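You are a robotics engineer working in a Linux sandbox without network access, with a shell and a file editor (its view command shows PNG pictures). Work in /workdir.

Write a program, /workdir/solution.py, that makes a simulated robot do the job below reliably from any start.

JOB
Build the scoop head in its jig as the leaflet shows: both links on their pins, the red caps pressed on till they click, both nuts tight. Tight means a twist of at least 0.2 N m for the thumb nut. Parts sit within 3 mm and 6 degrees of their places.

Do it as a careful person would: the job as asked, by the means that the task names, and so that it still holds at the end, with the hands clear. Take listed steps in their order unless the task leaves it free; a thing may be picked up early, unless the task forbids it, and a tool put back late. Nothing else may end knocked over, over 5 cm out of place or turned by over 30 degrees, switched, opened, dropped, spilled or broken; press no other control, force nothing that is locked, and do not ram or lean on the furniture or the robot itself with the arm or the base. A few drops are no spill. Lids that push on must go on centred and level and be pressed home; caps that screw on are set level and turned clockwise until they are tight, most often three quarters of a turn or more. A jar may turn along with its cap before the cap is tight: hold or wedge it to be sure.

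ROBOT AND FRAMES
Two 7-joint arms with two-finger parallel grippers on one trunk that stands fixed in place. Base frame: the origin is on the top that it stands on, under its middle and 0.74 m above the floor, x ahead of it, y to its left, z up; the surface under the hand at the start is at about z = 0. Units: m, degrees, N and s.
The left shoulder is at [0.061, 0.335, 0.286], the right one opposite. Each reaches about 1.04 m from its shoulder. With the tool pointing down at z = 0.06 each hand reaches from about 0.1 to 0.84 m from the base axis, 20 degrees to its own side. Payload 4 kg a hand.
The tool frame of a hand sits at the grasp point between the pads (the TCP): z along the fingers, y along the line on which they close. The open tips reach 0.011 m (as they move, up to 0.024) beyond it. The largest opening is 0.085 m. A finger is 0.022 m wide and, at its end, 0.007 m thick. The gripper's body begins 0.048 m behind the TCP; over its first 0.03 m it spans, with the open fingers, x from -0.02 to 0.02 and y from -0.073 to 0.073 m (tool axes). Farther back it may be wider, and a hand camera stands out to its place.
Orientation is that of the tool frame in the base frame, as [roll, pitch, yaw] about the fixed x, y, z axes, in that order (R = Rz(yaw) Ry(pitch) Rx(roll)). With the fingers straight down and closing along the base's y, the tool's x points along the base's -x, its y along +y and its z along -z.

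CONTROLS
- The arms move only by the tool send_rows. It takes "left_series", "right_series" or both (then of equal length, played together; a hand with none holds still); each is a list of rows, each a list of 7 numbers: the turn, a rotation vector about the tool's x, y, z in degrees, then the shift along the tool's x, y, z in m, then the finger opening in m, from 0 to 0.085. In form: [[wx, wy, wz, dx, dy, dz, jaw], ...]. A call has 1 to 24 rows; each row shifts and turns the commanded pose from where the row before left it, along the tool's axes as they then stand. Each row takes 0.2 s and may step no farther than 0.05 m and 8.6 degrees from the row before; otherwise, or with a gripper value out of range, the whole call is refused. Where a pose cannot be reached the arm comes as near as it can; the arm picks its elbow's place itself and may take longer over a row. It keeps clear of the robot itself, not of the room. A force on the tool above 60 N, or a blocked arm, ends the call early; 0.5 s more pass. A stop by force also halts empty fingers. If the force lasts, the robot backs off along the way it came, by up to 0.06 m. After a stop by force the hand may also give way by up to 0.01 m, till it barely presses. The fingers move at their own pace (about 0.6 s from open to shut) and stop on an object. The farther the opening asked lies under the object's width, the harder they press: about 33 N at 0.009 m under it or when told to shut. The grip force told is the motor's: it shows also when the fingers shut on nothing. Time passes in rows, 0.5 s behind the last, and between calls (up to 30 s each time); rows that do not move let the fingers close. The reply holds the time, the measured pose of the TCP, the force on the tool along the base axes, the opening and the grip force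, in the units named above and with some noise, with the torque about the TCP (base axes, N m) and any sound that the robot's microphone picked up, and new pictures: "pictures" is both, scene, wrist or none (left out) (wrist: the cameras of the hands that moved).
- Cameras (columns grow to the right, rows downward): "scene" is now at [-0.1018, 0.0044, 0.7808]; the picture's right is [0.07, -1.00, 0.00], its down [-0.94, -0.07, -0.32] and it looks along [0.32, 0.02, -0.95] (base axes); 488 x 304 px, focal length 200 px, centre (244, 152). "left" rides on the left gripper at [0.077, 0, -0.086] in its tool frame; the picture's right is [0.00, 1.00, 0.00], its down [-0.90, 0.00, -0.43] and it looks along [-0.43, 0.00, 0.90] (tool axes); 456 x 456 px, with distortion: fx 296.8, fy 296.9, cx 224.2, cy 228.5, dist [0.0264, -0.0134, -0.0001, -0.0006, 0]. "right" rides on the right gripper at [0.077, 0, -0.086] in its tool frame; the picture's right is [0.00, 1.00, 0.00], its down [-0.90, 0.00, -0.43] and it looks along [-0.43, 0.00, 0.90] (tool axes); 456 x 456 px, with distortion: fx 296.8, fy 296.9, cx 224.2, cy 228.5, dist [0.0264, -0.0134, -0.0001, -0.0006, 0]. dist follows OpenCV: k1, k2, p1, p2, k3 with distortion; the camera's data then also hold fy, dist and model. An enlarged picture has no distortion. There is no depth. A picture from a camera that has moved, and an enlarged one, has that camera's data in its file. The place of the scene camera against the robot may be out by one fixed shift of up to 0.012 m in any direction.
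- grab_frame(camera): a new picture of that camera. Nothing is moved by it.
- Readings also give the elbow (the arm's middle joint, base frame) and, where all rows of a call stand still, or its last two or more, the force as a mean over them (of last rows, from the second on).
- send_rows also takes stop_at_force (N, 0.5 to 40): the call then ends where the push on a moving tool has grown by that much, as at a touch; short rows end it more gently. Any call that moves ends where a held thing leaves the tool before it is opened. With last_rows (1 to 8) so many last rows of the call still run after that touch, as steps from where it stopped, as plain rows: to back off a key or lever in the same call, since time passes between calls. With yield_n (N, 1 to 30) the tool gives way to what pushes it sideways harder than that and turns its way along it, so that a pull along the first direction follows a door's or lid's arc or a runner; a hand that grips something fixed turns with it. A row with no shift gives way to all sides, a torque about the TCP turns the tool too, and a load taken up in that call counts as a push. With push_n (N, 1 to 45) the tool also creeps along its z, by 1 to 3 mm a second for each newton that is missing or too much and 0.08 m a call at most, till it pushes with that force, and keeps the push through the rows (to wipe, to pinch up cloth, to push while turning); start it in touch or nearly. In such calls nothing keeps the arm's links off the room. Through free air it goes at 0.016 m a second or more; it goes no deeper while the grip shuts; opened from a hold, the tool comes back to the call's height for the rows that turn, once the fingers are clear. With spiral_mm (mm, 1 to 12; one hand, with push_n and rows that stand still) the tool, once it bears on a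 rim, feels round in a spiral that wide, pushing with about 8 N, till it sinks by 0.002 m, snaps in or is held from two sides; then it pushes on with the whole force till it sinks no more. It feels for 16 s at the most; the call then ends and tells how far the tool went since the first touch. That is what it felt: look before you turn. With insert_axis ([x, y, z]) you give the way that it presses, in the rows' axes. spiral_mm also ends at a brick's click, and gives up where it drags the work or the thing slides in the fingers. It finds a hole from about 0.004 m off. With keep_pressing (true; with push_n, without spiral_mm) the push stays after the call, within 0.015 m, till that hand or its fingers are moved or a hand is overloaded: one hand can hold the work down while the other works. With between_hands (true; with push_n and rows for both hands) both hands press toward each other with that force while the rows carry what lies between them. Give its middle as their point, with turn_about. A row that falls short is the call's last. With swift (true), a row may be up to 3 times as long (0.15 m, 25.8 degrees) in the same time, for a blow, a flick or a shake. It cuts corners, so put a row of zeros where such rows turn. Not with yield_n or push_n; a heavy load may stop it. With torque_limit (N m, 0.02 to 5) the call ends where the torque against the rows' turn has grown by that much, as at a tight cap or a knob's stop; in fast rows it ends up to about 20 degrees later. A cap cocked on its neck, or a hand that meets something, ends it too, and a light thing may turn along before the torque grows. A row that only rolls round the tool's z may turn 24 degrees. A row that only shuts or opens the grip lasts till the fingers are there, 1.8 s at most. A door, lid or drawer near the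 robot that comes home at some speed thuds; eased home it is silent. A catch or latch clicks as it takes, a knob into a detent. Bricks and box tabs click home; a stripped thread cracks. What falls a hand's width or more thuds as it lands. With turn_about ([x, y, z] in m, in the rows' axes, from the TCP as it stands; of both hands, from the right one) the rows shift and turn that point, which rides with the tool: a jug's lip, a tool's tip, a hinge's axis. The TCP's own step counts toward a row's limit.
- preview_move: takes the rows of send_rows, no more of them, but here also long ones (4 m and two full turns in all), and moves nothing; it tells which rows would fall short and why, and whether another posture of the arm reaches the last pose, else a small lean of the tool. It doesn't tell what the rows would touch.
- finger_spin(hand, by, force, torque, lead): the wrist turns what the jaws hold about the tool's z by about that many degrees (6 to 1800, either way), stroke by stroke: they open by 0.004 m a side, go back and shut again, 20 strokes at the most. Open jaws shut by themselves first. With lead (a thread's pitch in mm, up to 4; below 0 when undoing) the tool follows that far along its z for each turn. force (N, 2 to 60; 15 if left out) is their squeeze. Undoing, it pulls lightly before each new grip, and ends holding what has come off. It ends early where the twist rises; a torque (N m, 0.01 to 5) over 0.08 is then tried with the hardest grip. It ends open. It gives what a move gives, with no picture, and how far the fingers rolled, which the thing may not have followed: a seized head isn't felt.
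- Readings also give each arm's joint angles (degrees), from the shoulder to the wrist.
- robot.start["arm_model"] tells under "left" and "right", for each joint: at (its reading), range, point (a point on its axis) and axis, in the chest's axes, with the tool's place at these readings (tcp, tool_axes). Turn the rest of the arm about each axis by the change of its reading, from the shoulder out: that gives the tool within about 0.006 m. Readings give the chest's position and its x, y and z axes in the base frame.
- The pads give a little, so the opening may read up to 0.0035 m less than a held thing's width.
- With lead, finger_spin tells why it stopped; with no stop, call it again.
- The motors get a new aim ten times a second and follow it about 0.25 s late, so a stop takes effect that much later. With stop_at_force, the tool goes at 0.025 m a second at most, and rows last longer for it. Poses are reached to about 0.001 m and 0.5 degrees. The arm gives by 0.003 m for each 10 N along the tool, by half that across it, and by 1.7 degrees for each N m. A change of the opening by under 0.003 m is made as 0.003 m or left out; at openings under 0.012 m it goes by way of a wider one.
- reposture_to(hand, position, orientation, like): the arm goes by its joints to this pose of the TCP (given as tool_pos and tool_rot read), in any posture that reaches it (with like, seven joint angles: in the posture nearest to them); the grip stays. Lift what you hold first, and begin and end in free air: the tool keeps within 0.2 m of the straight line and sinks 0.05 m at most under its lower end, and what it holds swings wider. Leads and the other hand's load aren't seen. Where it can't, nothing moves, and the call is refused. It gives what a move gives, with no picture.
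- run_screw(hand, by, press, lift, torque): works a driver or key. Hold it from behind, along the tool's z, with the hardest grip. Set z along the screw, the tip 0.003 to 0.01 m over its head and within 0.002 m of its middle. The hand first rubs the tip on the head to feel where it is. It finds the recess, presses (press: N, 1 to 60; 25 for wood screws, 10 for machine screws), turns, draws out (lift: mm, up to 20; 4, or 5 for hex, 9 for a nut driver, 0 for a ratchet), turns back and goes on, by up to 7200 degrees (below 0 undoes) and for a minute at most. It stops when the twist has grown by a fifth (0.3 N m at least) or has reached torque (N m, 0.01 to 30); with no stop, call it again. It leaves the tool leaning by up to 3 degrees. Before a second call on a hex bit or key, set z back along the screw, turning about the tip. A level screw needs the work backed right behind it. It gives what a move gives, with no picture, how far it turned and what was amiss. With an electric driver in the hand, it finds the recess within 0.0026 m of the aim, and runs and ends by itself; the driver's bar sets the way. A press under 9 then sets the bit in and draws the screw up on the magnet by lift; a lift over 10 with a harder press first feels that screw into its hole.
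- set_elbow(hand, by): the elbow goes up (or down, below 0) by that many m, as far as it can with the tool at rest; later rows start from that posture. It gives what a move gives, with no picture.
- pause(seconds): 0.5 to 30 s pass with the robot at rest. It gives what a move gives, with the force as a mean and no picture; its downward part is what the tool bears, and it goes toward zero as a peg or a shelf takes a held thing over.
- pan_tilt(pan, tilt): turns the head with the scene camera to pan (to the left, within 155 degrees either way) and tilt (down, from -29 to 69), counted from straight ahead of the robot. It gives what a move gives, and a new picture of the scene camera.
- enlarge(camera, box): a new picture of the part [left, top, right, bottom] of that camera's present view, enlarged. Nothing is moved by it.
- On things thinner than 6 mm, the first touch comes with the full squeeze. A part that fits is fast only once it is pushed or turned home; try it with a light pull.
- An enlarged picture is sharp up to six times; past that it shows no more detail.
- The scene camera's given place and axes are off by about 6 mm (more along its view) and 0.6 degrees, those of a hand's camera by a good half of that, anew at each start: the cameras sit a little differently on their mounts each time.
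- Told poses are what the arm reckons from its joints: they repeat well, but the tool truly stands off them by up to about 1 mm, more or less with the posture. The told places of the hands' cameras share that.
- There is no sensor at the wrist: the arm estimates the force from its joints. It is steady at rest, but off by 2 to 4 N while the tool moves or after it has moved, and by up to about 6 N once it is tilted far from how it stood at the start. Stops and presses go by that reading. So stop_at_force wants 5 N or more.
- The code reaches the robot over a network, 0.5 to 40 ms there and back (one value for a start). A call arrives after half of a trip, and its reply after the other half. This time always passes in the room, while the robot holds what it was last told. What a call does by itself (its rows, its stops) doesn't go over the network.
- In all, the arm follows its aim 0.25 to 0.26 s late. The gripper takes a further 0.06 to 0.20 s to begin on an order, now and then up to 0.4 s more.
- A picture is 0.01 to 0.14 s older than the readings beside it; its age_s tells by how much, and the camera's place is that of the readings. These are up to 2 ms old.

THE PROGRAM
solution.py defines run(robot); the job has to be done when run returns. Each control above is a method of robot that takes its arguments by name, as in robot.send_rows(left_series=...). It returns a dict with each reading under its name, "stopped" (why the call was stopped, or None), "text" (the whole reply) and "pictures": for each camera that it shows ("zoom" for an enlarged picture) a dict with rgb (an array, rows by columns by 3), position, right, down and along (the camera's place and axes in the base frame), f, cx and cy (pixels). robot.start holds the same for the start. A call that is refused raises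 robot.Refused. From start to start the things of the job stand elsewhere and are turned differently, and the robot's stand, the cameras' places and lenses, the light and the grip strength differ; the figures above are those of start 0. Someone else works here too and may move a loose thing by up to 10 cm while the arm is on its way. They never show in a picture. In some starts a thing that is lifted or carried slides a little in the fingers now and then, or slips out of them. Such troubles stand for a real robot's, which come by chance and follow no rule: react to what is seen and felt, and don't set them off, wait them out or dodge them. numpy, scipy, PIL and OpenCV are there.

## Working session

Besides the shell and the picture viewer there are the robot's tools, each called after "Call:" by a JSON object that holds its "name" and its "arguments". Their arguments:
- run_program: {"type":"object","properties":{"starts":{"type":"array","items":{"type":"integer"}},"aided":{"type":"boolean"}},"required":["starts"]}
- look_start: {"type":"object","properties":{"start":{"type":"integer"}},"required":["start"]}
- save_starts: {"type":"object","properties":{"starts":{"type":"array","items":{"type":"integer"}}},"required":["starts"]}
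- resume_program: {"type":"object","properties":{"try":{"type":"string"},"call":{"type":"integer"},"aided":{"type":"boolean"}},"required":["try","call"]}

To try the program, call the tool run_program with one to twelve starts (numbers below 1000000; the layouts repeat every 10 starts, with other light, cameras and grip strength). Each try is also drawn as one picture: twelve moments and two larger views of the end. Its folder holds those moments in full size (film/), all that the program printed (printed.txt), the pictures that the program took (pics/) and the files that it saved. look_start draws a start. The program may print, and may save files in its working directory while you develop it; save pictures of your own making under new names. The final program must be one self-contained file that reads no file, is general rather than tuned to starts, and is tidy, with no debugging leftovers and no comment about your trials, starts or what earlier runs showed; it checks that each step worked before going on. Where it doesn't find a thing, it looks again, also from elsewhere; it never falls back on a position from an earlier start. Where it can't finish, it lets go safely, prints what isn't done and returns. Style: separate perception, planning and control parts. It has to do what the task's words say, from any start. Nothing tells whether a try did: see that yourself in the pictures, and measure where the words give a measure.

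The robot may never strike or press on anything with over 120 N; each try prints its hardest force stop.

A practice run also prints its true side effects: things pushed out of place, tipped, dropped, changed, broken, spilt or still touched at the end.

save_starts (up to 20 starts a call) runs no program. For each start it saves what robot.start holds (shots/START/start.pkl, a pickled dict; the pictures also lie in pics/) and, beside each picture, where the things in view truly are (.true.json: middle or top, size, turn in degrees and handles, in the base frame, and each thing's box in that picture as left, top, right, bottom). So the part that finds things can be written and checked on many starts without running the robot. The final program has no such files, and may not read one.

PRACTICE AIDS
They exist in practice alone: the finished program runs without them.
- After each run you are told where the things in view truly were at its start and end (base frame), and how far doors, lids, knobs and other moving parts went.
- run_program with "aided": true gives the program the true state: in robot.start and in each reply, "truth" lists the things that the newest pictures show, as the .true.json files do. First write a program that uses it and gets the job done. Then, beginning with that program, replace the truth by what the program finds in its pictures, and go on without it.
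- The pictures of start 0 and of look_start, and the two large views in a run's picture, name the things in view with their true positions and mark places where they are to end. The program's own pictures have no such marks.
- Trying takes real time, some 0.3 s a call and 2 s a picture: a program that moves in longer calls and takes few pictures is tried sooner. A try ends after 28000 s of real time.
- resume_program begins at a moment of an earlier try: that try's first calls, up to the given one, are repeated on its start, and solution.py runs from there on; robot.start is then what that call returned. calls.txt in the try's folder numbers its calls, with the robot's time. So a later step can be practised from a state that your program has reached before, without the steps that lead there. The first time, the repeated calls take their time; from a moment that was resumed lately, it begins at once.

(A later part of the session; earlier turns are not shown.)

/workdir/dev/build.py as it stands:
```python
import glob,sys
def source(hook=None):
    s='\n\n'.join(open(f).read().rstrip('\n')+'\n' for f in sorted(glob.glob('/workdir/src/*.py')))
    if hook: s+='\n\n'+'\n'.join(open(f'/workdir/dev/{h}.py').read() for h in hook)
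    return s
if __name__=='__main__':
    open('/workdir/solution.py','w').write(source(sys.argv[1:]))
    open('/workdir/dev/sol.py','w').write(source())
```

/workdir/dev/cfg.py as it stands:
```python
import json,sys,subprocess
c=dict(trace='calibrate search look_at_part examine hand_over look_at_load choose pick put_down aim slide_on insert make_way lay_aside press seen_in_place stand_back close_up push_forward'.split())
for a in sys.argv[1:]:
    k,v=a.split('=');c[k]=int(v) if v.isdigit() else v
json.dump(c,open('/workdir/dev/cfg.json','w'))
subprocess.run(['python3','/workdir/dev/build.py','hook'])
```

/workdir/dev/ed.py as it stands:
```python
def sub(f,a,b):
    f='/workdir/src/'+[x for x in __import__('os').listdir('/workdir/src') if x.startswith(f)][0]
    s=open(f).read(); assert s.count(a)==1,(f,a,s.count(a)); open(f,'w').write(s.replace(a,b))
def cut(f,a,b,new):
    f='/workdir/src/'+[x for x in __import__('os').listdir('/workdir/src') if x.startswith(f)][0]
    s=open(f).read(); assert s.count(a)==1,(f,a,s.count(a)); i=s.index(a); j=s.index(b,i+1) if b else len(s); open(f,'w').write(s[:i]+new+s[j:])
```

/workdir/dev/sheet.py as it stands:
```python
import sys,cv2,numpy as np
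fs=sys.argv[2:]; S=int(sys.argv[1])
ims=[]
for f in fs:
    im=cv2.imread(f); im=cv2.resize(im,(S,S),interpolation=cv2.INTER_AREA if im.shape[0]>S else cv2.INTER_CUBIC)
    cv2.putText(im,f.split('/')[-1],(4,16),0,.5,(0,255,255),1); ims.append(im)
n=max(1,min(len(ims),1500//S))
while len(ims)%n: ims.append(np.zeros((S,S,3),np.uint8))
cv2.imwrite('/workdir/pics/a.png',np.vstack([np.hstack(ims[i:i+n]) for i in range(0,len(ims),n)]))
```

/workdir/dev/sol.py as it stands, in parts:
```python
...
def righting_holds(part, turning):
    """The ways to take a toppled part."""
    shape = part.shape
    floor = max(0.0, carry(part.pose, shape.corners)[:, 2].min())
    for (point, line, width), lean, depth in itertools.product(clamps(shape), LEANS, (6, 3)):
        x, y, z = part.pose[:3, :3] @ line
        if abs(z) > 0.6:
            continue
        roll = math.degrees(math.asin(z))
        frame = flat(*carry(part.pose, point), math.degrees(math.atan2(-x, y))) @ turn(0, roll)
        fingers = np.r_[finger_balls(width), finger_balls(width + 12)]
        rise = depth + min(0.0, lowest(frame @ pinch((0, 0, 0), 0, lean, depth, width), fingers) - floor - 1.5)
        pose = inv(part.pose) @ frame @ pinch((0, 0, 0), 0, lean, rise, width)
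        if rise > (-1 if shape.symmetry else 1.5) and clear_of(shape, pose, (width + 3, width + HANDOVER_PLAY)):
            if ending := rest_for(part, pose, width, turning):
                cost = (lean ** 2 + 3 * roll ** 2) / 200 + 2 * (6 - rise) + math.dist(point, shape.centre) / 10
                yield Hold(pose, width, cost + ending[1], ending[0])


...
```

```bash
cd /workdir; L=runs/046_start98/log.txt; n=$(grep -n 'cover slipped out' $L | head -1 | cut -d: -f1); sed -n "$((n+150)),$((n+330))p" $L | grep  'examine\|fit_fallen\|choose\|!!\|STEP\|pick\|put_down\|hand_over' | cut -c1-250 | head -40; python3 dev/sheet.py 430 runs/046_start98/ov/0393_cover.png runs/046_start98/ov/0399_cover.png runs/046_start98/ov/0404_cover.png; sed -n 1,200p runs/046_start98/log.txt | grep -c .; grep -n "^\[36[4-8] " $L | cut -c1-200
```

```text
[566 925s t=741] examine right 
[574 944s t=759]     fit_fallen cover [574] (196.1,-167.3,74.5 yaw -111.9 lean 36.1) d [ -26.77  -59.72  -10.8   -17.89   38.13 -105.87] sup 0.84
[580 959s t=771]     fit_fallen cover [580, 574] (196.1,-167.0,76.1 yaw -112.0 lean 37.7) d [ -26.56  -59.53   -8.25  -19.64   39.33 -105.74] sup 0.95
[585 973s t=779]     fit_fallen cover [585, 580, 574] (196.1,-167.0,75.9 yaw -111.9 lean 36.8) d [ -26.8   -59.88   -9.23  -19.08   38.43 -105.86] sup 0.93
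[585 973s t=779] choose  (0.0,0.0,71.0 yaw 0.0 lean 0.0)
[585 976s t=779]   choose -> right cover at (196.1,-167.0,75.9 yaw -111.9 lean 36.8) grasp (251.2,-65.1,104.1 yaw 62.9 lean 141.1) open 57.8 merit -7 direct False onward False rest 0 goal (362.2,-175.5,1.4 yaw -90.0 lean 0.0) 2.6s
[590 987s t=789] choose  (0.0,0.0,71.0 yaw 0.0 lean 0.0) right
[590 990s t=789]   choose -> right cover at (195.5,-166.5,75.7 yaw -111.7 lean 36.9) grasp (250.4,-64.3,103.4 yaw 62.9 lean 141.0) open 57.8 merit -7 direct False onward False rest 0 goal (382.6,-135.7,1.4 yaw -90.0 lean 0.0) 3.0s
[590 990s t=789] pick right  
[598 1005s t=802] put_down right (382.6,-135.7,1.4 yaw -90.0 lean 0.0)
[608 1024s t=814] choose  (0.0,0.0,71.0 yaw 0.0 lean 0.0)
[608 1024s t=814]   choose -> right cover at (382.6,-135.7,1.4 yaw -90.0 lean 0.0) grasp (382.6,-69.7,24.7 yaw 90.0 lean 180.0) open 57.8 merit 37 direct True onward False rest 0 goal (227.4,-125.3,70.6 yaw -90.3 lean 0.0) 0.1s
[612 1029s t=817] choose  (0.0,0.0,71.0 yaw 0.0 lean 0.0) right
[612 1029s t=817]   choose -> right cover at (382.5,-134.7,-0.7 yaw -90.5 lean 0.0) grasp (383.0,-68.7,22.6 yaw 89.5 lean 180.0) open 57.8 merit 37 direct True onward False rest 0 goal (227.4,-125.3,70.6 yaw -90.3 lean 0.0) 0.1s
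[612 1029s t=817] pick right  
[637 1062s t=845] === STEP front nut
[637 1062s t=845] choose  (-75.0,0.0,84.2 yaw 0.0 lean 0.0)
[637 1063s t=845]   choose -> right nut at (132.5,157.3,0.6 yaw 0.0 lean 0.2) grasp (132.6,157.2,30.5 yaw 0.0 lean 179.8) open 38.5 merit 37 direct True onward False rest 0 goal (227.2,-50.2,83.8 yaw -90.1 lean 0.0) 0.3s
[641 1069s t=849] choose  (-75.0,0.0,84.2 yaw 0.0 lean 0.0) right
[641 1070s t=849]   choose -> right nut at (132.7,160.6,7.8 yaw 0.0 lean 0.0) grasp (132.7,160.6,37.6 yaw -60.0 lean 180.0) open 38.5 merit 37 direct True onward False rest 0 goal (227.2,-50.2,83.8 yaw -90.1 lean 0.0) 0.2s
[641 1070s t=849] pick right  
[646 1080s t=857]   !! Trouble the nut does not lie as it did
[648 1082s t=860] === STEP front nut
[648 1082s t=860] choose  (-75.0,0.0,84.2 yaw 0.0 lean 0.0)
[648 1083s t=860]   choose -> right nut at (132.7,160.6,7.8 yaw 0.0 lean 0.0) grasp (132.7,160.6,37.6 yaw -75.0 lean 180.0) open 38.5 merit 37 direct True onward False rest 0 goal (227.2,-50.2,83.8 yaw -90.1 lean 0.0) 0.4s
[652 1088s t=862] choose  (-75.0,0.0,84.2 yaw 0.0 lean 0.0) right
[652 1089s t=862]   choose -> right nut at (131.1,160.3,0.1 yaw 0.0 lean 0.0) grasp (131.1,160.3,29.9 yaw -75.0 lean 180.0) open 38.5 merit 37 direct True onward False rest 0 goal (227.2,-50.2,83.8 yaw -90.1 lean 0.0) 0.2s
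[652 1089s t=862] pick right  
200
619:[364 550s t=455]   . send_rows l 1  [ 219.9 -358.    22.6] [179.8  -0.1   2.7] w 46.1 F [-0.7 -1.9 -0.7] | left joints allow a turn about the tool's z of: [270.0, -100.0]
620:[365 552s t=456]   . send_rows l 2  [ 219.8 -357.2   30.3] [179.8  -0.1   2.7] w 46.1 F [-1.5 -1.7 -2.9] | left joints allow a turn about the tool's z of: [270.0, -100.0]
621:[366 554s t=458]   . send_rows l 7  [ 220.  -357.5  136.1] [179.9  -0.1   2.7] w 46.1 F [-0.9 -2.  -1.3] | left joints allow a turn about the tool's z of: [260.0, -100.0]
622:[366 554s t=458] insert left cover 
623:[366 554s t=458] aim left cover 
624:[367 559s t=462]   . send_rows l 14  [228.6 -76.4 133.1] [179.9   0.3  85.1] w 0.0 F [-1.3 -2.1  0.2] | left joints allow a turn about the tool's z of: [360.0, -60.0] stopped in row 14 (left hand)
625:[367 559s t=462]   !! Trouble the cover slipped out
626:[368 559s t=462]   . send_rows l 1  [228.7 -76.5 136.5] [179.9   0.2  85. ] w 0.0 F [-1.1 -1.3 -0.4] | left joints allow a turn about the tool's z of: [360.0, -60.0]
627:[368 559s t=462] === STEP cover
628:[368 559s t=462] search jig
629:[368 559s t=462] search cover
```

View /workdir/pics/a.png

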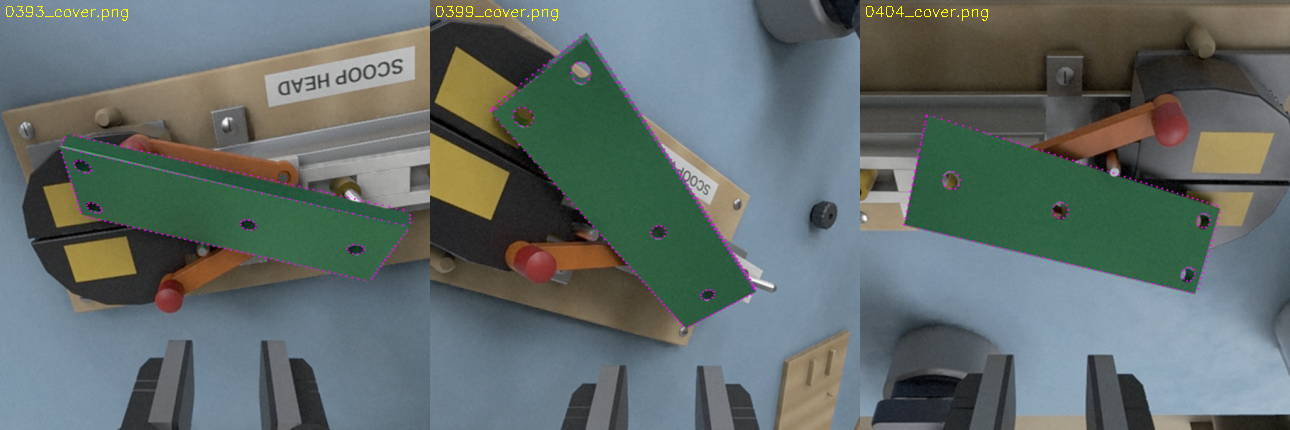

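```bash
cd /workdir/dev; cat > _e.py <<'EOF'
from ed import *
sub('50','if abs(z) > 0.6:','if abs(z) > 0.8:')
EOF
python3 _e.py; cd ..; python3 dev/build.py; L=runs/046_start93/log.txt; n=$(grep -n 'link met something' $L | head -1 | cut -d: -f1); sed -n "$((n-22)),$((n+22))p" $L | grep -v 'pause\|search\|calibrate' | cut -c1-250 | sed 's/| [a-z]* joints allow a turn about the tool.s z of: \[[^]]*\]//'
```

```text
[293 476s t=374]     fit_loose link [293] (69.1,-224.2,14.1 yaw 3.6 lean 0.0) d [-0.01  0.01 -0.16 -0.06 -0.07 -0.03] sup 0.94
[293 476s t=374] choose  (-11.4,23.7,61.0 yaw 21.3 lean 0.0) right
[293 477s t=374]   choose -> right link at (69.1,-224.2,14.1 yaw 3.6 lean 0.0) grasp (109.4,-218.4,42.0 yaw 33.6 lean 145.0) open 25.6 merit -12 direct False onward False rest 0 goal (213.3,-100.9,0.0 yaw 90.0 lean 0.0) 1.3s
[293 477s t=374] pick right  
[294 479s t=377]   . send_rows r 1  [ 109.6 -218.4  137.7] [-179.7   34.8   33.8] w 26.0 F [-1.2  0.3 -2.7] 
[295 481s t=378]   . send_rows r 4  [ 109.2 -219.4   57.9] [179.7  34.8  33.5] w 26.0 F [-3.4  0.   0.2] 
[297 484s t=379]     fit_loose link [297] (69.2,-224.5,14.4 yaw 3.8 lean 0.0) d [ 0.17 -0.32  0.31  0.   -0.    0.15] sup 0.78
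[297 484s t=379]     fit_loose link [297, 293] (69.5,-223.9,14.6 yaw 3.5 lean 0.0) d [ 0.31  0.53  0.18  0.   -0.02 -0.21] sup 0.82
[298 485s t=380]   . send_rows r 1  [ 110.5 -218.6   58.5] [-180.    34.7   33.7] w 26.0 F [-2.7 -0.7 -2.3] 
[299 487s t=382]   . send_rows r 4 {'stop_at_force': 8} [ 110.1 -217.8   42.3] [-180.    34.7   33.7] w 26.0 F [ 0.5 -0.8 -0.7] 
[300 488s t=383]   . send_rows r 1  [ 110.6 -217.8   43.2] [-179.9   34.7   33.7] w 13.5 F [ 1.  -0.8  2.1] 
[301 490s t=384]   . send_rows r 3  [ 110.3 -218.2   50.7] [-180.    34.6   33.7] w 13.5 F [-0.2  0.2 -3.7] 
[302 493s t=386]   . send_rows r 7  [ 110.7 -217.9  141.1] [-180.    34.6   33.7] w 13.5 F [ 0.  -0.1 -5.1] 
[302 493s t=386] put_down right (213.3,-100.9,0.0 yaw 90.0 lean 0.0)
[303 499s t=389]   . send_rows r 14  [209.7 -59.9 139.8] [-179.8   35.3  119.8] w 13.5 F [ 1.4 -0.9  0.7] 
[305 501s t=390] look_at_load right
[306 502s t=390]     fit_held link [306] (213.8,-102.8,113.8 yaw 89.1 lean 4.6) d [-1.63 -0.75  2.34 -2.88  3.39 -0.4 ] sup 0.91
[306 502s t=390]   update 0.0 s nut 145,-183,-0; cap 750,18,-1; board 797,-101,-1; link 800,-160,14; cover -53,306,-1; cover 554,71,1; nut 660,50,0; cap -110,-104,-1; board 66,-168,-0
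[307 505s t=392]   . send_rows r 5  [210.4 -59.5  53.7] [-179.2   30.7  120.8] w 13.5 F [ 0.3 -1.6  2. ] 
[308 506s t=394]   . send_rows r 4 {'stop_at_force': 8} [210.2 -59.2  36.5] [-179.2   30.7  120.8] w 0.0 F [ 0.9 -0.7  2.9]  stopped in row 4 (right hand): the held thing left the tool
[308 506s t=394]   !! Trouble the link met something on its way down
[309 507s t=395]   . send_rows r 3  [210.4 -58.5  44.7] [-179.3   30.6  120.8] w 0.0 F [ 0.5 -0.5 -1.1] 
[310 509s t=396]   . send_rows r 5  [210.8 -59.2 141.4] [-179.3   30.5  120.8] w 0.0 F [ 1.1 -0.9 -2.9] 
[310 509s t=396] lay_aside right
[310 509s t=396] put_down right (213.3,-100.9,0.0 yaw 90.0 lean 0.0)
[311 510s t=397]   . send_rows r 1  [209.5 -58.8 141. ] [-179.3   30.6  120.8] w 0.0 F [ 1.4 -1.2 -2.3] 
[311 510s t=397]   !! Trouble the link slipped out
[311 510s t=397] === STEP left link
[327 516s t=397]   update 0.3 s cap 750,18,-1; board 797,-101,-1; link 800,-160,14; cover -53,306,-1; cover 554,71,1; nut 660,50,0; board 65,-167,1; link 214,-101,0; cap -110,-104,0; nut 145,-183,-0; nut -42,318,8
[327 517s t=397]   suspects 327 0.6 s ['[ 211. -101.   15.] 24']
[327 517s t=397] examine right 
[328 520s t=401]   . send_rows r 9  [462.5   6.9 144.1] [-175.3   17.8  136. ] w 0.0 F [-0.5  0.8  0. ] 
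[329 523s t=404]   . send_rows r 9  [ 785.5 -146.6  152.8] [179.8  20.  150.2] w 0.0 F [ 1.4 -2.2 -1.7] 
[331 524s t=406]   update 0.1 s cap 750,18,-1; cover -53,306,-1; cover 554,71,1; nut 660,50,0; board 65,-167,1; link 214,-101,0; cap -110,-104,0; nut 145,-183,-0; nut -42,318,8; board 797,-101,-1; link 797,-157,17
[332 526s t=406]     fit_fallen link [332] (806.3,-164.5,4.6 yaw -174.4 lean 20.6) d [   6.53   -4.72  -13.58   11.94  -29.01 -172.83] sup 0.91
[333 529s t=410]   . send_rows r 12  [ 781.7 -161.1  148. ] [168.9  -6.9  55.3] w 0.0 F [ 1.   0.1 -0.8] 
[334 531s t=413]   . send_rows r 11  [ 782.  -172.2  143.3] [-167.5   -4.6  -33.2] w 0.0 F [ 0.3 -0.1 -1.1] 
[335 533s t=416]   . send_rows r 11  [ 783.6 -183.4  138.3] [ 179.9   20.2 -120. ] w 0.0 F [ 0.8 -0.3 -1.3] 
```

```bash
cd /workdir; for s in 93 96; do L=runs/046_start$s/log.txt; n=$(grep -n 'nut is not where' $L | head -1 | cut -d: -f1); sed -n "$((n-16)),$((n+8))p" $L | grep -v 'pause\|search\|calibrate\| \. ' | cut -c1-220; echo; done
```

```text
[774 1493s t=1130]     fit_loose nut [774] (-45.4,319.4,8.0 yaw -178.9 lean 0.0) d [  15.53    3.33   14.09  126.73   -1.21 -126.72] sup 0.48
[774 1493s t=1130] examine left 
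[777 1496s t=1132]   update 0.1 s board 796,-101,-1; nut 647,55,14; nut 495,174,16; board 66,-167,-1; nut -51,316,23
[778 1498s t=1132]     fit_fallen nut [778] (-37.6,324.6,6.5 yaw -143.8 lean 36.7) d [  12.91    8.54  -16.95   42.3    21.86 -135.68] sup 0.7
[781 1503s t=1137]   update 0.0 s board 796,-101,-1; nut 647,55,14; nut 495,174,16; board 66,-167,-1
[782 1506s t=1137]     fit_fallen nut [782, 778] (-44.5,326.2,22.6 yaw -44.2 lean 130.9) d [ -3.2    5.5    8.88 132.01 -58.72  56.32] sup 0.5
[787 1517s t=1148]   update 0.1 s board 796,-101,-1; nut 647,55,14; nut 495,174,16; board 66,-167,-1; nut -37,318,26
[788 1521s t=1148]     fit_fallen nut [788, 782, 778] (-47.0,320.1,11.6 yaw 77.0 lean 88.4) d [-6.33 -0.55 -5.14  5.58 88.28  5.35] sup 0.44
[788 1521s t=1148]   !! Trouble the nut is not where it seemed to be
[788 1521s t=1148] === STEP back nut
[788 1521s t=1148] choose  (-125.0,0.0,84.2 yaw 0.0 lean 0.0)
[788 1526s t=1148]   choose -> left nut at (644.0,46.7,14.5 yaw -112.4 lean 90.1) grasp (651.9,66.0,34.3 yaw 67.6 lean 145.0) open 38.5 merit -15 direct False onward False rest 0 goal (433.3,99.0,2.3 yaw 45.0 lean 0.0) 4
[788 1526s t=1148] look_at_part left 
[788 1527s t=1148] make_way right 

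[441 669s t=534] === STEP front nut
[441 669s t=534] choose  (-75.0,0.0,84.2 yaw 0.0 lean 0.0)
[441 673s t=534]   choose -> right nut at (212.4,-102.1,17.4 yaw 135.1 lean 89.9) grasp (198.4,-88.2,40.3 yaw 135.1 lean 145.0) open 38.5 merit -24 direct False onward False rest 0 goal (279.3,7.0,3.4 yaw -30.0 lean 0.0)
[441 673s t=534] look_at_part right 
[444 681s t=541]   update 0.0 s nut 206,-96,17; board 127,139,-0; board 575,-517,-1; nut 174,30,-0; nut 418,-145,0
[445 683s t=541]     fit_loose nut [445] (206.7,-96.7,8.1 yaw 135.1 lean 0.0) d [  9.32   0.2    7.86   0.01 -89.89  -0.01] sup 0.33
[445 683s t=541] examine right 
[448 687s t=543]   update 0.1 s nut 206,-96,17; board 127,139,-0; board 575,-517,-1; nut 418,-145,0; nut 174,30,0
[449 688s t=543]     fit_fallen nut [449] (210.6,-99.8,20.9 yaw 134.7 lean 91.5) d [  4.61  -4.04   3.42 -35.93 -86.3  -34.98] sup 0.17
[449 688s t=543]   !! Trouble the nut is not where it seemed to be
[449 688s t=543] === STEP front nut
[449 688s t=543] choose  (-75.0,0.0,84.2 yaw 0.0 lean 0.0)
[449 688s t=543]   choose -> right nut at (173.6,30.3,0.1 yaw -0.0 lean 0.1) grasp (173.7,30.3,29.9 yaw -0.0 lean 179.9) open 38.5 merit 36 direct True onward False rest 0 goal (266.3,-157.6,84.8 yaw -44.7 lean 0.2) 0.4s
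[449 688s t=543] look_at_part right 
```

```bash
cd /workdir/dev; timeout 560 python3 dry.py same 202 2>&1 | cut -c1-330; cd ..; python3 dev/cfg.py
```

```text
0 0 202 OK  sim 374 cpu 6 staged 0.0 narrow 0 ho 0   
2 2 202 OK  sim 459 cpu 14 staged 1.0 narrow 0 ho 0 link@343,94,0/0 cover@121,-161,0/0   
1 1 202 OK  sim 652 cpu 39 staged 5.0 narrow 0 ho 0 link@327,-218,0/0 cap@23,-149,0/148   
3 3 202 OK  sim 505 cpu 38 staged 5.0 narrow 0 ho 0 link@326,-242,0/0 ['slider: no way was found for the right arm', 'right link: no way was found for the left arm']  
4 4 202 OK  sim 520 cpu 27 staged 4.0 narrow 0 ho 1 right jaw@121,-140,0/90 cap@223,-343,0/0   
6 6 202 OK  sim 545 cpu 22 staged 2.0 narrow 0 ho 1 link@617,-283,0/0 link@77,33,0/90   
5 5 202 OK  sim 594 cpu 42 staged 6.5 narrow 0 ho 0 cap@173,-312,16/180   
7 7 202 OK  sim 522 cpu 24 staged 3.0 narrow 0 ho 0 nut@263,-17,0/0   
8 8 202 OK  sim 477 cpu 20 staged 3.0 narrow 0 ho 0 right jaw@50,-136,0/0   
9 9 202 OK  sim 477 cpu 25 staged 3.0 narrow 0 ho 0 left jaw@237,-111,0/0 bush@165,395,0/0   
10 of 10
```

Call:
{"name": "run_program", "arguments": {"starts": [100,101,102,103,104,105,106,107,108,109]}}

```text
start 100: the program ran to its end; ended at 1871 s after 1331 calls; force stops 0; side effects: none; picture: runs/047_start100/film.png
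truly, at the start (base frame, m): scoop jaw middle [0.278, 0.311, 0.029], turned -98.0 degrees; scoop jaw middle [0.003, -0.108, 0.029], turned -117.0 degrees; link middle [0.212, -0.262, 0.019], turned -94.0 degrees; slider middle [0.367, 0.056, 0.009], turned -160.0 degrees; cover plate middle [0.258, -0.123, 0.004], turned -117.0 degrees; pin cap middle [0.336, 0.169, 0.007], turned -156.0 degrees; thumb nut middle [0.394, 0.396, 0.009], turned -18.0 degrees; pin cap middle [0.236, -0.092, 0.015], turned 13.0 degrees; thumb nut middle [0.413, -0.381, 0.009], turned -111.0 degrees; scoop leaflet middle [0.559, 0.092, 0.133], turned -94.0 degrees; parts board middle [0.181, 0.483, 0.009], turned -70.0 degrees; insulating tape middle [0.622, 0.545, 0.01], turned -90.0 degrees; parts board middle [0.269, -0.265, 0.009], turned -94.0 degrees
truly, at the end (base frame, m): scoop jaw middle [0.205, 0.033, 0.051], turned 2.0 degrees; link middle [0.204, 0.086, 0.066], turned 70.0 degrees; scoop jaw middle [0.251, 0.033, 0.051], turned 1.0 degrees; link middle [0.252, 0.086, 0.066], turned -69.0 degrees; slider middle [0.228, 0.17, 0.061], turned 0.0 degrees; cover plate middle [0.227, 0.141, 0.075], turned 0.0 degrees; pin cap middle [0.264, 0.054, 0.078], turned -171.0 degrees; thumb nut middle [0.227, 0.2, 0.088], turned 113.0 degrees; pin cap middle [0.191, 0.053, 0.078], turned 27.0 degrees; thumb nut middle [0.227, 0.15, 0.088], turned -66.0 degrees; scoop leaflet middle [0.559, 0.092, 0.133], turned -94.0 degrees; safety goggles middle [0.592, -0.365, 0.037], turned -105.0 degrees; parts board middle [0.181, 0.483, 0.009], turned -70.0 degrees; parts board middle [0.269, -0.265, 0.009], turned -94.0 degrees
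back bush: the bush does not lie as it did
back bush: the bush lies askew in the fingers
back bush: the bush lies askew in the fingers
back bush: the bush lies askew in the fingers
back bush: the bush does not lie as it did
back bush: the back bush did not go on
right link: the link slipped out
right link: the link lies askew in the fingers
right link: the link lies askew in the fingers
right link: the link lies askew in the fingers
right link: the link does not lie as it did
right link: the link lies askew in the fingers
The scoop head is built.
calls 1331 real 2316 sim 1870.7

start 101: the program ran to its end; ended at 2824 s after 1987 calls; force stops 0; side effects: none; picture: runs/047_start101/film.png
truly, at the start (base frame, m): scoop jaw middle [0.166, 0.031, 0.029], turned -156.0 degrees; link middle [0.278, 0.171, 0.019], turned -93.0 degrees; scoop jaw middle [0.372, -0.411, 0.029], turned -93.0 degrees; bush middle [0.337, -0.637, 0.018], turned -8.0 degrees; link middle [0.215, -0.586, 0.019], turned -91.0 degrees; slider middle [0.343, 0.007, 0.009], turned -2.0 degrees; cover plate middle [0.187, -0.446, 0.004], turned -65.0 degrees; thumb nut middle [0.291, 0.048, 0.009], turned 79.0 degrees; pin cap middle [0.139, -0.594, 0.007], turned 149.0 degrees; thumb nut middle [0.131, -0.522, 0.009], turned -133.0 degrees; insulating tape middle [0.622, 0.245, 0.01], turned -90.0 degrees; scoop leaflet middle [0.554, -0.211, 0.133], turned -93.0 degrees; parts board middle [0.272, -0.587, 0.009], turned -91.0 degrees; parts board middle [0.335, 0.168, 0.009], turned -93.0 degrees
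truly, at the end (base frame, m): scoop jaw middle [0.204, -0.267, 0.051], turned 1.0 degrees; link middle [0.278, 0.171, 0.019], turned -93.0 degrees; scoop jaw middle [0.251, -0.267, 0.051], turned 0.0 degrees; link middle [0.215, -0.586, 0.019], turned -91.0 degrees; slider middle [0.343, 0.007, 0.009], turned -2.0 degrees; cover plate middle [0.187, -0.446, 0.004], turned -65.0 degrees; thumb nut middle [0.291, 0.048, 0.009], turned 79.0 degrees; safety goggles middle [0.592, -0.665, 0.037], turned -105.0 degrees; tape measure middle [0.68, 0.58, 0.033], turned -65.0 degrees; insulating tape middle [0.622, 0.245, 0.01], turned -90.0 degrees; scoop leaflet middle [0.554, -0.211, 0.133], turned -93.0 degrees; roller middle [0.383, 0.685, 0.021], turned -90.0 degrees; parts board middle [0.335, 0.168, 0.009], turned -93.0 degrees; parts board middle [0.272, -0.587, 0.009], turned -91.0 degrees; roller middle [0.337, 0.685, 0.021], turned -90.0 degrees; roller cradle middle [0.315, 0.685, 0.012], turned -90.0 degrees
front bush: the bush slipped out
back bush: no way was found to take the bush
back bush: no way was found to take the bush
back bush: no way was found to take the bush
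back bush: no way was found to take the bush
back bush: no way was found to take the bush
back bush: the bush is not where it seemed to be
Stopped: the bush is nowhere to be seen. Not done: back bush, slider, left link, right link, left cap, right cap, cover, front nut, back nut.
calls 1987 real 3096 sim 2824.4

start 102: the program ran to its end; ended at 1219 s after 672 calls; force stops 1, the hardest at 60 N; side effects: none; picture: runs/047_start102/film.png
truly, at the start (base frame, m): scoop jaw middle [0.369, 0.064, 0.029], turned -102.0 degrees; bush middle [0.281, 0.421, 0.01], turned 164.0 degrees; link middle [0.45, 0.474, 0.019], turned -113.0 degrees; scoop jaw middle [0.278, -0.036, 0.029], turned -78.0 degrees; link middle [-0.176, -0.054, 0.019], turned -138.0 degrees; slider middle [0.201, 0.324, 0.009], turned -14.0 degrees; cover plate middle [0.11, -0.079, 0.004], turned -166.0 degrees; pin cap middle [0.483, 0.167, 0.007], turned -125.0 degrees; thumb nut middle [0.466, 0.231, 0.009], turned -167.0 degrees; thumb nut middle [0.269, -0.209, 0.009], turned 109.0 degrees; scoop leaflet middle [0.514, -0.047, 0.133], turned -131.0 degrees; parts board middle [0.502, 0.452, 0.009], turned -113.0 degrees
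truly, at the end (base frame, m): scoop jaw middle [0.169, 0.089, 0.051], turned -42.0 degrees; bush middle [0.302, 0.193, 0.061], turned 104.0 degrees; link middle [0.24, 0.096, 0.066], turned -115.0 degrees; scoop jaw middle [0.202, 0.058, 0.051], turned -42.0 degrees; link middle [0.205, 0.128, 0.066], turned 25.0 degrees; slider middle [0.281, 0.172, 0.061], turned -44.0 degrees; cover plate middle [0.261, 0.152, 0.075], turned -45.0 degrees; pin cap middle [0.225, 0.064, 0.078], turned -107.0 degrees; thumb nut middle [0.267, 0.158, 0.088], turned -131.0 degrees; pin cap middle [0.173, 0.113, 0.078], turned 161.0 degrees; thumb nut middle [0.302, 0.193, 0.088], turned 112.0 degrees; safety goggles middle [0.16, -0.465, 0.037], turned -150.0 degrees; scoop leaflet middle [0.514, -0.047, 0.133], turned -131.0 degrees; parts board middle [0.502, 0.452, 0.009], turned -113.0 degrees
The scoop head is built.
calls 672 real 1614 sim 1219.3

start 103: the program ran to its end; ended at 2933 s after 2271 calls; force stops 0; side effects: none; picture: runs/047_start103/film.png
truly, at the start (base frame, m): scoop jaw middle [0.269, -0.201, 0.029], turned 71.0 degrees; link middle [0.069, -0.224, 0.019], turned 4.0 degrees; scoop jaw middle [0.571, -0.206, 0.029], turned 73.0 degrees; bush middle [0.913, -0.175, 0.01], turned 119.0 degrees; link middle [0.8, -0.159, 0.019], turned 3.0 degrees; slider middle [0.053, 0.182, 0.009], turned -110.0 degrees; cover plate middle [0.554, 0.072, 0.004], turned -82.0 degrees; thumb nut middle [0.147, -0.186, 0.013], turned -91.0 degrees; pin cap middle [0.749, 0.018, 0.007], turned -41.0 degrees; thumb nut middle [0.662, 0.051, 0.009], turned 161.0 degrees; scoop leaflet middle [0.436, 0.238, 0.133], turned -1.0 degrees
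truly, at the end (base frame, m): scoop jaw middle [0.467, -0.098, 0.051], turned 89.0 degrees; bush middle [0.35, -0.073, 0.062], turned 92.0 degrees; link middle [0.414, -0.049, 0.066], turned -160.0 degrees; scoop jaw middle [0.467, -0.05, 0.051], turned 90.0 degrees; bush middle [0.301, -0.073, 0.062], turned -168.0 degrees; link middle [0.413, -0.097, 0.066], turned -21.0 degrees; slider middle [0.33, -0.073, 0.061], turned 90.0 degrees; cover plate middle [0.342, -0.025, 0.026], turned 90.0 degrees; pin cap middle [0.446, -0.037, 0.078], turned -57.0 degrees; thumb nut middle [0.147, -0.186, 0.013], turned -91.0 degrees; pin cap middle [0.446, -0.11, 0.078], turned -60.0 degrees; thumb nut middle [0.662, 0.051, 0.009], turned 161.0 degrees; scoop leaflet middle [0.436, 0.238, 0.133], turned -1.0 degrees; insulating tape middle [-0.045, 0.322, 0.01], turned 0.0 degrees; parts board middle [0.066, -0.167, 0.009], turned 4.0 degrees
cover: the cover shifted in the fingers
cover: no way was found to take the cover
cover: no way was found to take the cover
cover: no way was found to take the cover
cover: no way was found to take the cover
cover: no way was found to take the cover
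cover: no way was found to take the cover
cover: no way was found to take the cover
cover: no way was found to take the cover
cover: no way was found to take the cover
cover: no way was found to take the cover
cover: no way was found to take the cover
cover: no way was found to take the cover
cover: no way was found to take the cover
Stopped: the cover could not be put in. Not done: cover, front nut, back nut.
calls 2271 real 3631 sim 2933.4

start 104: the program ran to its end; ended at 1040 s after 625 calls; force stops 0; side effects: none; picture: runs/047_start104/film.png
truly, at the start (base frame, m): scoop jaw middle [0.112, 0.07, 0.029], turned -9.0 degrees; bush middle [0.36, 0.099, 0.01], turned -44.0 degrees; link middle [0.186, 0.291, 0.019], turned -85.0 degrees; scoop jaw middle [0.246, -0.319, 0.029], turned 84.0 degrees; slider middle [0.201, 0.169, 0.009], turned -100.0 degrees; cover plate middle [0.351, -0.182, 0.004], turned 10.0 degrees; pin cap middle [0.305, 0.088, 0.007], turned -5.0 degrees; thumb nut middle [0.312, 0.267, 0.017], turned 102.0 degrees; scoop leaflet middle [0.526, 0.019, 0.133], turned -82.0 degrees; parts board middle [0.243, 0.297, 0.009], turned -85.0 degrees; insulating tape middle [0.622, 0.345, 0.01], turned -90.0 degrees
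truly, at the end (base frame, m): scoop jaw middle [0.202, -0.167, 0.051], turned -2.0 degrees; bush middle [0.227, -0.05, 0.061], turned -72.0 degrees; link middle [0.251, -0.113, 0.066], turned 110.0 degrees; scoop jaw middle [0.25, -0.167, 0.051], turned 0.0 degrees; link middle [0.203, -0.113, 0.066], turned -111.0 degrees; slider middle [0.227, -0.029, 0.061], turned 0.0 degrees; cover plate middle [0.227, -0.059, 0.075], turned 0.0 degrees; pin cap middle [0.263, -0.146, 0.078], turned -20.0 degrees; thumb nut middle [0.227, -0.05, 0.088], turned -164.0 degrees; pin cap middle [0.19, -0.146, 0.078], turned 115.0 degrees; thumb nut middle [0.227, 0.0, 0.088], turned 123.0 degrees; scoop leaflet middle [0.526, 0.019, 0.133], turned -82.0 degrees; parts board middle [0.228, -0.514, 0.009], turned -89.0 degrees; parts board middle [0.243, 0.297, 0.009], turned -85.0 degrees; safety goggles middle [0.592, -0.565, 0.037], turned -105.0 degrees
right link: the link slipped out
The scoop head is built.
calls 625 real 1400 sim 1040.2

start 105: the program ran to its end; ended at 1824 s after 1089 calls; force stops 0; side effects: none; picture: runs/047_start105/film.png
truly, at the start (base frame, m): scoop jaw middle [0.126, 0.122, 0.029], turned -114.0 degrees; link middle [0.309, 0.21, 0.019], turned -110.0 degrees; scoop jaw middle [0.067, -0.501, 0.029], turned -55.0 degrees; slider middle [0.324, 0.009, 0.009], turned -36.0 degrees; cover plate middle [0.257, -0.409, 0.004], turned -107.0 degrees; thumb nut middle [0.391, 0.142, 0.017], turned 73.0 degrees; pin cap middle [0.35, -0.335, 0.007], turned -122.0 degrees; thumb nut middle [0.28, -0.615, 0.017], turned -169.0 degrees; scoop leaflet middle [0.528, -0.14, 0.133], turned -98.0 degrees; insulating tape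 middle [0.622, 0.245, 0.01], turned -90.0 degrees; parts board middle [0.362, 0.19, 0.009], turned -110.0 degrees; safety goggles middle [0.592, -0.665, 0.037], turned -105.0 degrees; parts board middle [0.272, -0.617, 0.009], turned -84.0 degrees
truly, at the end (base frame, m): scoop jaw middle [0.204, -0.267, 0.051], turned 0.0 degrees; link middle [0.252, -0.213, 0.066], turned -69.0 degrees; scoop jaw middle [0.251, -0.267, 0.051], turned 1.0 degrees; link middle [0.203, -0.214, 0.066], turned -111.0 degrees; slider middle [0.227, -0.13, 0.061], turned 0.0 degrees; cover plate middle [0.227, -0.159, 0.075], turned 0.0 degrees; pin cap middle [0.191, -0.246, 0.078], turned 150.0 degrees; thumb nut middle [0.227, -0.15, 0.088], turned -2.0 degrees; pin cap middle [0.264, -0.246, 0.078], turned -107.0 degrees; thumb nut middle [0.227, -0.1, 0.088], turned 15.0 degrees; parts board middle [0.362, 0.19, 0.009], turned -110.0 degrees; scoop leaflet middle [0.528, -0.14, 0.133], turned -98.0 degrees; insulating tape middle [0.622, 0.245, 0.01], turned -90.0 degrees; roller middle [0.338, 0.685, 0.021], turned -90.0 degrees; roller middle [0.384, 0.685, 0.021], turned -90.0 degrees; roller middle [0.292, 0.685, 0.021], turned -90.0 degrees
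left jaw: the left jaw slipped out
left jaw: the fingers met something at the left jaw
left jaw: the fingers did not get the left jaw
left jaw: the left jaw slipped out
right jaw: the right jaw slipped out
left link: the link slipped out
The scoop head is built.
calls 1089 real 2254 sim 1823.7

start 106: the program ran to its end; ended at 997 s after 554 calls; force stops 0; side effects: none; picture: runs/047_start106/film.png
truly, at the start (base frame, m): scoop jaw middle [0.193, -0.293, 0.029], turned -15.0 degrees; link middle [0.09, 0.097, 0.019], turned -42.0 degrees; scoop jaw middle [0.337, -0.377, 0.029], turned 138.0 degrees; bush middle [0.439, -0.309, 0.01], turned -180.0 degrees; link middle [0.52, -0.532, 0.019], turned -75.0 degrees; slider middle [0.096, -0.098, 0.009], turned -3.0 degrees; cover plate middle [0.481, -0.352, 0.004], turned -41.0 degrees; thumb nut middle [0.174, 0.031, 0.009], turned -98.0 degrees; pin cap middle [0.665, -0.251, 0.007], turned -30.0 degrees; thumb nut middle [0.503, -0.342, 0.017], turned 32.0 degrees; scoop leaflet middle [0.553, -0.012, 0.133], turned -34.0 degrees; parts board middle [0.575, -0.517, 0.009], turned -75.0 degrees
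truly, at the end (base frame, m): scoop jaw middle [0.333, -0.257, 0.051], turned 45.0 degrees; link middle [0.295, -0.219, 0.066], turned -65.0 degrees; scoop jaw middle [0.366, -0.224, 0.051], turned 44.0 degrees; bush middle [0.232, -0.122, 0.061], turned 133.0 degrees; link middle [0.329, -0.186, 0.066], turned -25.0 degrees; slider middle [0.253, -0.143, 0.061], turned 45.0 degrees; cover plate middle [0.273, -0.163, 0.075], turned 45.0 degrees; pin cap middle [0.36, -0.201, 0.078], turned -31.0 degrees; thumb nut middle [0.267, -0.158, 0.088], turned -158.0 degrees; pin cap middle [0.309, -0.251, 0.078], turned 29.0 degrees; thumb nut middle [0.231, -0.122, 0.088], turned -93.0 degrees; parts board middle [0.128, 0.139, 0.009], turned -42.0 degrees; insulating tape middle [0.267, 0.401, 0.01], turned -45.0 degrees; scoop leaflet middle [0.553, -0.012, 0.133], turned -34.0 degrees
The scoop head is built.
calls 554 real 1321 sim 997.2

start 107: the program ran to its end; ended at 1683 s after 895 calls; force stops 0; side effects: none; picture: runs/047_start107/film.png
truly, at the start (base frame, m): scoop jaw middle [0.332, 0.041, 0.029], turned -120.0 degrees; bush middle [0.412, 0.033, 0.01], turned 109.0 degrees; link middle [0.197, 0.209, 0.019], turned -76.0 degrees; scoop jaw middle [0.093, -0.572, 0.029], turned 12.0 degrees; slider middle [0.149, 0.033, 0.009], turned -60.0 degrees; cover plate middle [0.367, -0.319, 0.004], turned -175.0 degrees; thumb nut middle [0.062, 0.182, 0.009], turned -118.0 degrees; pin cap middle [0.458, -0.492, 0.007], turned -134.0 degrees; thumb nut middle [0.302, -0.74, 0.009], turned -120.0 degrees; scoop leaflet middle [0.539, -0.148, 0.133], turned -90.0 degrees; safety goggles middle [0.592, -0.665, 0.037], turned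 -105.0 degrees; parts board middle [0.247, -0.58, 0.009], turned -90.0 degrees
truly, at the end (base frame, m): scoop jaw middle [0.205, -0.267, 0.051], turned 2.0 degrees; bush middle [0.227, -0.15, 0.061], turned -162.0 degrees; link middle [0.251, -0.214, 0.066], turned -68.0 degrees; scoop jaw middle [0.251, -0.267, 0.051], turned 1.0 degrees; link middle [0.202, -0.214, 0.066], turned 71.0 degrees; slider middle [0.226, -0.13, 0.061], turned 0.0 degrees; cover plate middle [0.227, -0.159, 0.075], turned 0.0 degrees; thumb nut middle [0.227, -0.1, 0.088], turned 103.0 degrees; pin cap middle [0.264, -0.246, 0.078], turned -101.0 degrees; thumb nut middle [0.227, -0.15, 0.088], turned -155.0 degrees; scoop leaflet middle [0.539, -0.148, 0.133], turned -90.0 degrees; insulating tape middle [0.622, 0.245, 0.01], turned -90.0 degrees; parts board middle [0.252, 0.223, 0.009], turned -76.0 degrees
right link: the link does not lie as it did
right cap: no way was found to take the cap
back nut: the nut slipped out
The scoop head is built.
calls 895 real 2228 sim 1683.5

start 108: the program ran to its end; ended at 1473 s after 802 calls; force stops 0; side effects: none; picture: runs/047_start108/film.png
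truly, at the start (base frame, m): scoop jaw middle [0.04, -0.129, 0.029], turned 23.0 degrees; link middle [0.275, 0.292, 0.019], turned -62.0 degrees; scoop jaw middle [0.191, -0.275, 0.029], turned -100.0 degrees; bush middle [0.336, -0.301, 0.01], turned -4.0 degrees; slider middle [0.338, 0.115, 0.009], turned 80.0 degrees; cover plate middle [0.22, -0.358, 0.004], turned -87.0 degrees; thumb nut middle [0.13, 0.161, 0.009], turned -119.0 degrees; pin cap middle [0.325, -0.369, 0.007], turned -42.0 degrees; thumb nut middle [0.407, -0.204, 0.009], turned -7.0 degrees; scoop leaflet middle [0.549, -0.169, 0.133], turned -90.0 degrees; insulating tape middle [0.622, 0.345, 0.01], turned -90.0 degrees
truly, at the end (base frame, m): scoop jaw middle [0.204, -0.167, 0.051], turned 0.0 degrees; link middle [0.251, -0.113, 0.066], turned -69.0 degrees; scoop jaw middle [0.25, -0.167, 0.051], turned -1.0 degrees; link middle [0.203, -0.114, 0.066], turned 70.0 degrees; slider middle [0.226, -0.03, 0.061], turned 0.0 degrees; cover plate middle [0.227, -0.059, 0.075], turned 0.0 degrees; pin cap middle [0.263, -0.146, 0.078], turned 82.0 degrees; thumb nut middle [0.227, -0.05, 0.088], turned 127.0 degrees; pin cap middle [0.191, -0.146, 0.078], turned 19.0 degrees; thumb nut middle [0.227, 0.0, 0.088], turned -128.0 degrees; scoop leaflet middle [0.549, -0.169, 0.133], turned -90.0 degrees; parts board middle [0.325, 0.319, 0.009], turned -62.0 degrees; insulating tape middle [0.622, 0.345, 0.01], turned -90.0 degrees
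right link: the link slipped out
right link: the link does not lie as it did
cover: the cover slipped out
The scoop head is built.
calls 802 real 1984 sim 1473.1

start 109: the program ran to its end; ended at 1299 s after 749 calls; force stops 0; side effects: none; picture: runs/047_start109/film.png
truly, at the start (base frame, m): scoop jaw middle [0.37, 0.183, 0.029], turned 21.0 degrees; scoop jaw middle [0.112, 0.115, 0.029], turned -170.0 degrees; link middle [0.176, -0.302, 0.019], turned -86.0 degrees; slider middle [0.436, 0.428, 0.009], turned -35.0 degrees; cover plate middle [0.33, -0.065, 0.004], turned -82.0 degrees; pin cap middle [0.325, 0.335, 0.007], turned 81.0 degrees; thumb nut middle [0.226, 0.35, 0.009], turned -146.0 degrees; pin cap middle [0.435, -0.212, 0.007], turned -172.0 degrees; thumb nut middle [0.309, -0.346, 0.017], turned -69.0 degrees; scoop leaflet middle [0.565, 0.1, 0.133], turned -84.0 degrees; parts board middle [0.234, 0.502, 0.009], turned -79.0 degrees; insulating tape middle [0.622, 0.545, 0.01], turned -90.0 degrees
truly, at the end (base frame, m): scoop jaw middle [0.203, 0.033, 0.051], turned 0.0 degrees; link middle [0.25, 0.086, 0.066], turned 111.0 degrees; scoop jaw middle [0.25, 0.033, 0.051], turned -1.0 degrees; link middle [0.202, 0.086, 0.066], turned -110.0 degrees; slider middle [0.227, 0.17, 0.061], turned -1.0 degrees; cover plate middle [0.228, 0.141, 0.075], turned 0.0 degrees; pin cap middle [0.191, 0.054, 0.078], turned 21.0 degrees; thumb nut middle [0.227, 0.2, 0.088], turned -169.0 degrees; pin cap middle [0.263, 0.053, 0.078], turned -157.0 degrees; thumb nut middle [0.227, 0.15, 0.088], turned -36.0 degrees; scoop leaflet middle [0.565, 0.1, 0.133], turned -84.0 degrees; parts board middle [0.234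, 0.502, 0.009], turned -79.0 degrees; insulating tape middle [0.622, 0.545, 0.01], turned -90.0 degrees
front bush: the bush does not lie as it did
front bush: the bush does not lie as it did
cover: the nut is not where it seemed to be
The scoop head is built.
calls 749 real 1657 sim 1298.5
```

```bash
cd /workdir; cat > dev/ar.sh <<'EOF'
#!/bin/bash
# ar.sh RUN PATTERN BEFORE AFTER [NTH]
L=$(ls -d /workdir/runs/$1*/ | head -1)log.txt; n=$(grep -n "$2" $L | sed -n "${5:-1}p" | cut -d: -f1)
sed -n "$((n-$3)),$((n+$4))p" $L | grep -v 'pause\|search \|calibrate' | sed 's/| [a-z]* joints allow a turn about the tool.s z of: \[[^]]*\]/|/; s/ [0-9]*s t=[0-9]*\]/]/' | cut -c1-${W:-220}
EOF
chmod +x dev/ar.sh; dev/ar.sh 047_start101 'bush slipped out' 5 0; grep 'STEP\|!!\|fit_fallen\|choose ->' runs/047_start101/log.txt | sed -n 5,45p | sed 's/ [0-9]*s t=[0-9]*\]/]/' | cut -c1-150
```

```text
[129]   . send_rows r 2  [259.2 270.4  38.3] [-179.9   -0.4  -15. ] w 11.5 F [-1.7 -0.1  1.1] |
[130]   . send_rows r 7  [259.1 271.3 141.5] [179.7  -0.4 -15. ] w 11.5 F [-1.2  0.3  0.3] |
[130] insert right front bush 
[130] aim right front bush 
[131]   . send_rows r 14  [ 230.1 -148.9  139.1] [-179.4    0.3  -29.4] w 0.0 F [-1.1  0.   1. ] | stopped in row 14 (right hand): the held thing left the tool; the commanded pose is now the measured one
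[131]   !! Trouble the bush slipped out
[64]   choose -> left right jaw at (176.1,-8.6,0.5 yaw 113.2 lean 0.3) grasp (177.1,-11.5,53.4 yaw -66.8 lean 179.7) open 30.0 merit 26 direct True on
[84]   choose -> left right jaw at (175.1,-9.7,0.4 yaw 114.2 lean 0.0) grasp (176.4,-12.4,53.3 yaw -65.8 lean 180.0) open 30.0 merit 26 direct True on
[111] === STEP front bush
[111]   choose -> right bush at (265.7,274.9,-0.2 yaw 0.0 lean 0.1) grasp (265.6,274.8,29.2 yaw -15.0 lean 179.9) open 24.0 merit 29 direct True onwar
[120]   choose -> right bush at (259.2,270.7,-0.6 yaw -0.0 lean 0.0) grasp (259.2,270.7,28.8 yaw -15.0 lean 180.0) open 24.0 merit 29 direct True onwa
[131]   !! Trouble the bush slipped out
[131] === STEP front bush
[147]   !! Trouble the right hand found no place from which to see the bush
[147]   !! Trouble the left hand found no place from which to see the bush
[161]     fit_fallen bush [161] (338.1,-634.7,6.0 yaw -173.0 lean 0.5) d [   3.56    2.93  -10.99   -0.1    -0.73 -173.  ] sup 1.0
[166]     fit_fallen bush [166, 161] (336.8,-637.1,8.3 yaw 102.0 lean 2.7) d [ -1.32  -2.47  -7.14  -0.96   2.95 101.98] sup 1.0
[170]     fit_fallen bush [170, 166, 161] (337.2,-636.3,8.0 yaw 102.0 lean 0.2) d [  0.26   0.37  -9.83  -0.23   0.06 102.  ] sup 0.99
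[296]   !! Trouble the right hand found no place from which to see the bush
[296]   !! Trouble the left hand found no place from which to see the bush
[384]     fit_fallen bush [384] (450.6,-131.7,6.3 yaw -179.2 lean 89.7) d [ -4.82  11.31  -2.02  66.64  73.7  -75.57] sup 1.0
[388]     fit_fallen bush [388, 384] (451.0,-131.8,5.7 yaw 10.3 lean 89.0) d [  0.7    9.36  -0.63  69.86 -65.54  65.07] sup 1.0
[393]     fit_fallen bush [393, 388, 384] (451.0,-131.8,5.9 yaw 88.5 lean 89.2) d [  0.22   9.58   0.07  68.18 -69.04  69.1 ] sup 1.0
[393]   choose -> right bush at (337.2,-636.3,8.0 yaw 102.0 lean 0.0) grasp (337.2,-636.3,37.4 yaw -168.0 lean 180.0) open 24.0 merit 29 direct True o
[398]   choose -> right bush at (337.0,-636.4,7.9 yaw 102.0 lean 0.0) grasp (337.0,-636.4,37.3 yaw -168.0 lean 180.0) open 24.0 merit 29 direct True o
[426] === STEP back bush
[426]   !! Trouble no way was found to take the bush
[426] === STEP back bush
[458]     fit_fallen bush [458] (258.7,-103.8,20.5 yaw 107.3 lean 53.1) d [  3.64  -6.4   -5.66 -55.08  28.21 102.6 ] sup 0.12
[458]   !! Trouble the bush is not where it seemed to be
[462]     fit_fallen bush [462] (262.7,-231.8,15.7 yaw -176.0 lean 7.5) d [  -0.79   -1.27   -8.76    9.49   -6.69 -175.89] sup 0.21
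[462]   !! Trouble the bush is not where it seemed to be
[483]     fit_fallen bush [483] (299.8,-184.8,4.8 yaw 30.0 lean 36.5) d [  6.86  -0.28  -7.28  -7.59 -35.99  24.11] sup 0.12
[483]   !! Trouble the bush is not where it seemed to be
[548]     fit_fallen bush [548] (200.2,-271.0,71.8 yaw -34.6 lean 73.3) d [-10.96  -7.01  -2.04  -7.76  72.98  -9.3 ] sup 0.78
[555]     fit_fallen bush [555, 548] (199.0,-271.0,75.0 yaw 136.2 lean 78.0) d [-10.28  -0.09   0.49 107.67  11.21 132.99] sup 0.45
[555]   !! Trouble the bush is not where it seemed to be
[637]     fit_fallen bush [637] (450.6,-131.5,6.1 yaw -94.7 lean 89.7) d [ -4.85  11.53  -2.05  70.04  68.46 -70.4 ] sup 1.0
[641]     fit_fallen bush [641, 637] (451.0,-131.7,5.6 yaw -89.6 lean 89.4) d [  0.69   9.31  -0.55  69.76  68.18 -70.53] sup 0.99
[646]     fit_fallen bush [646, 641, 637] (451.1,-131.7,5.6 yaw -175.6 lean 89.5) d [  0.26   9.51  -0.03  67.27  72.15 -73.9 ] sup 1.0
[646]   !! Trouble no way was found to take the bush
[646] === STEP back bush
[727]     fit_fallen bush [727] (620.5,240.7,4.8 yaw -167.1 lean 74.9) d [   8.31    2.78   -8.48   90.35   35.64 -122.4 ] sup 0.39
[727]   !! Trouble the bush is not where it seemed to be
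[778]     fit_fallen bush [778] (450.5,-131.3,6.1 yaw -90.7 lean 89.6) d [ -4.98  11.91  -1.96  69.92  68.41 -70.37] sup 1.0
[782]     fit_fallen bush [782, 778] (450.9,-131.5,5.8 yaw -90.5 lean 89.8) d [  0.59   9.27  -0.43  70.07  68.47 -70.37] sup 1.0
[787]     fit_fallen bush [787, 782, 778] (451.0,-131.5,5.9 yaw -175.3 lean 89.7) d [  0.27   9.52   0.09  68.22  70.91 -72.19] sup 1.0
```

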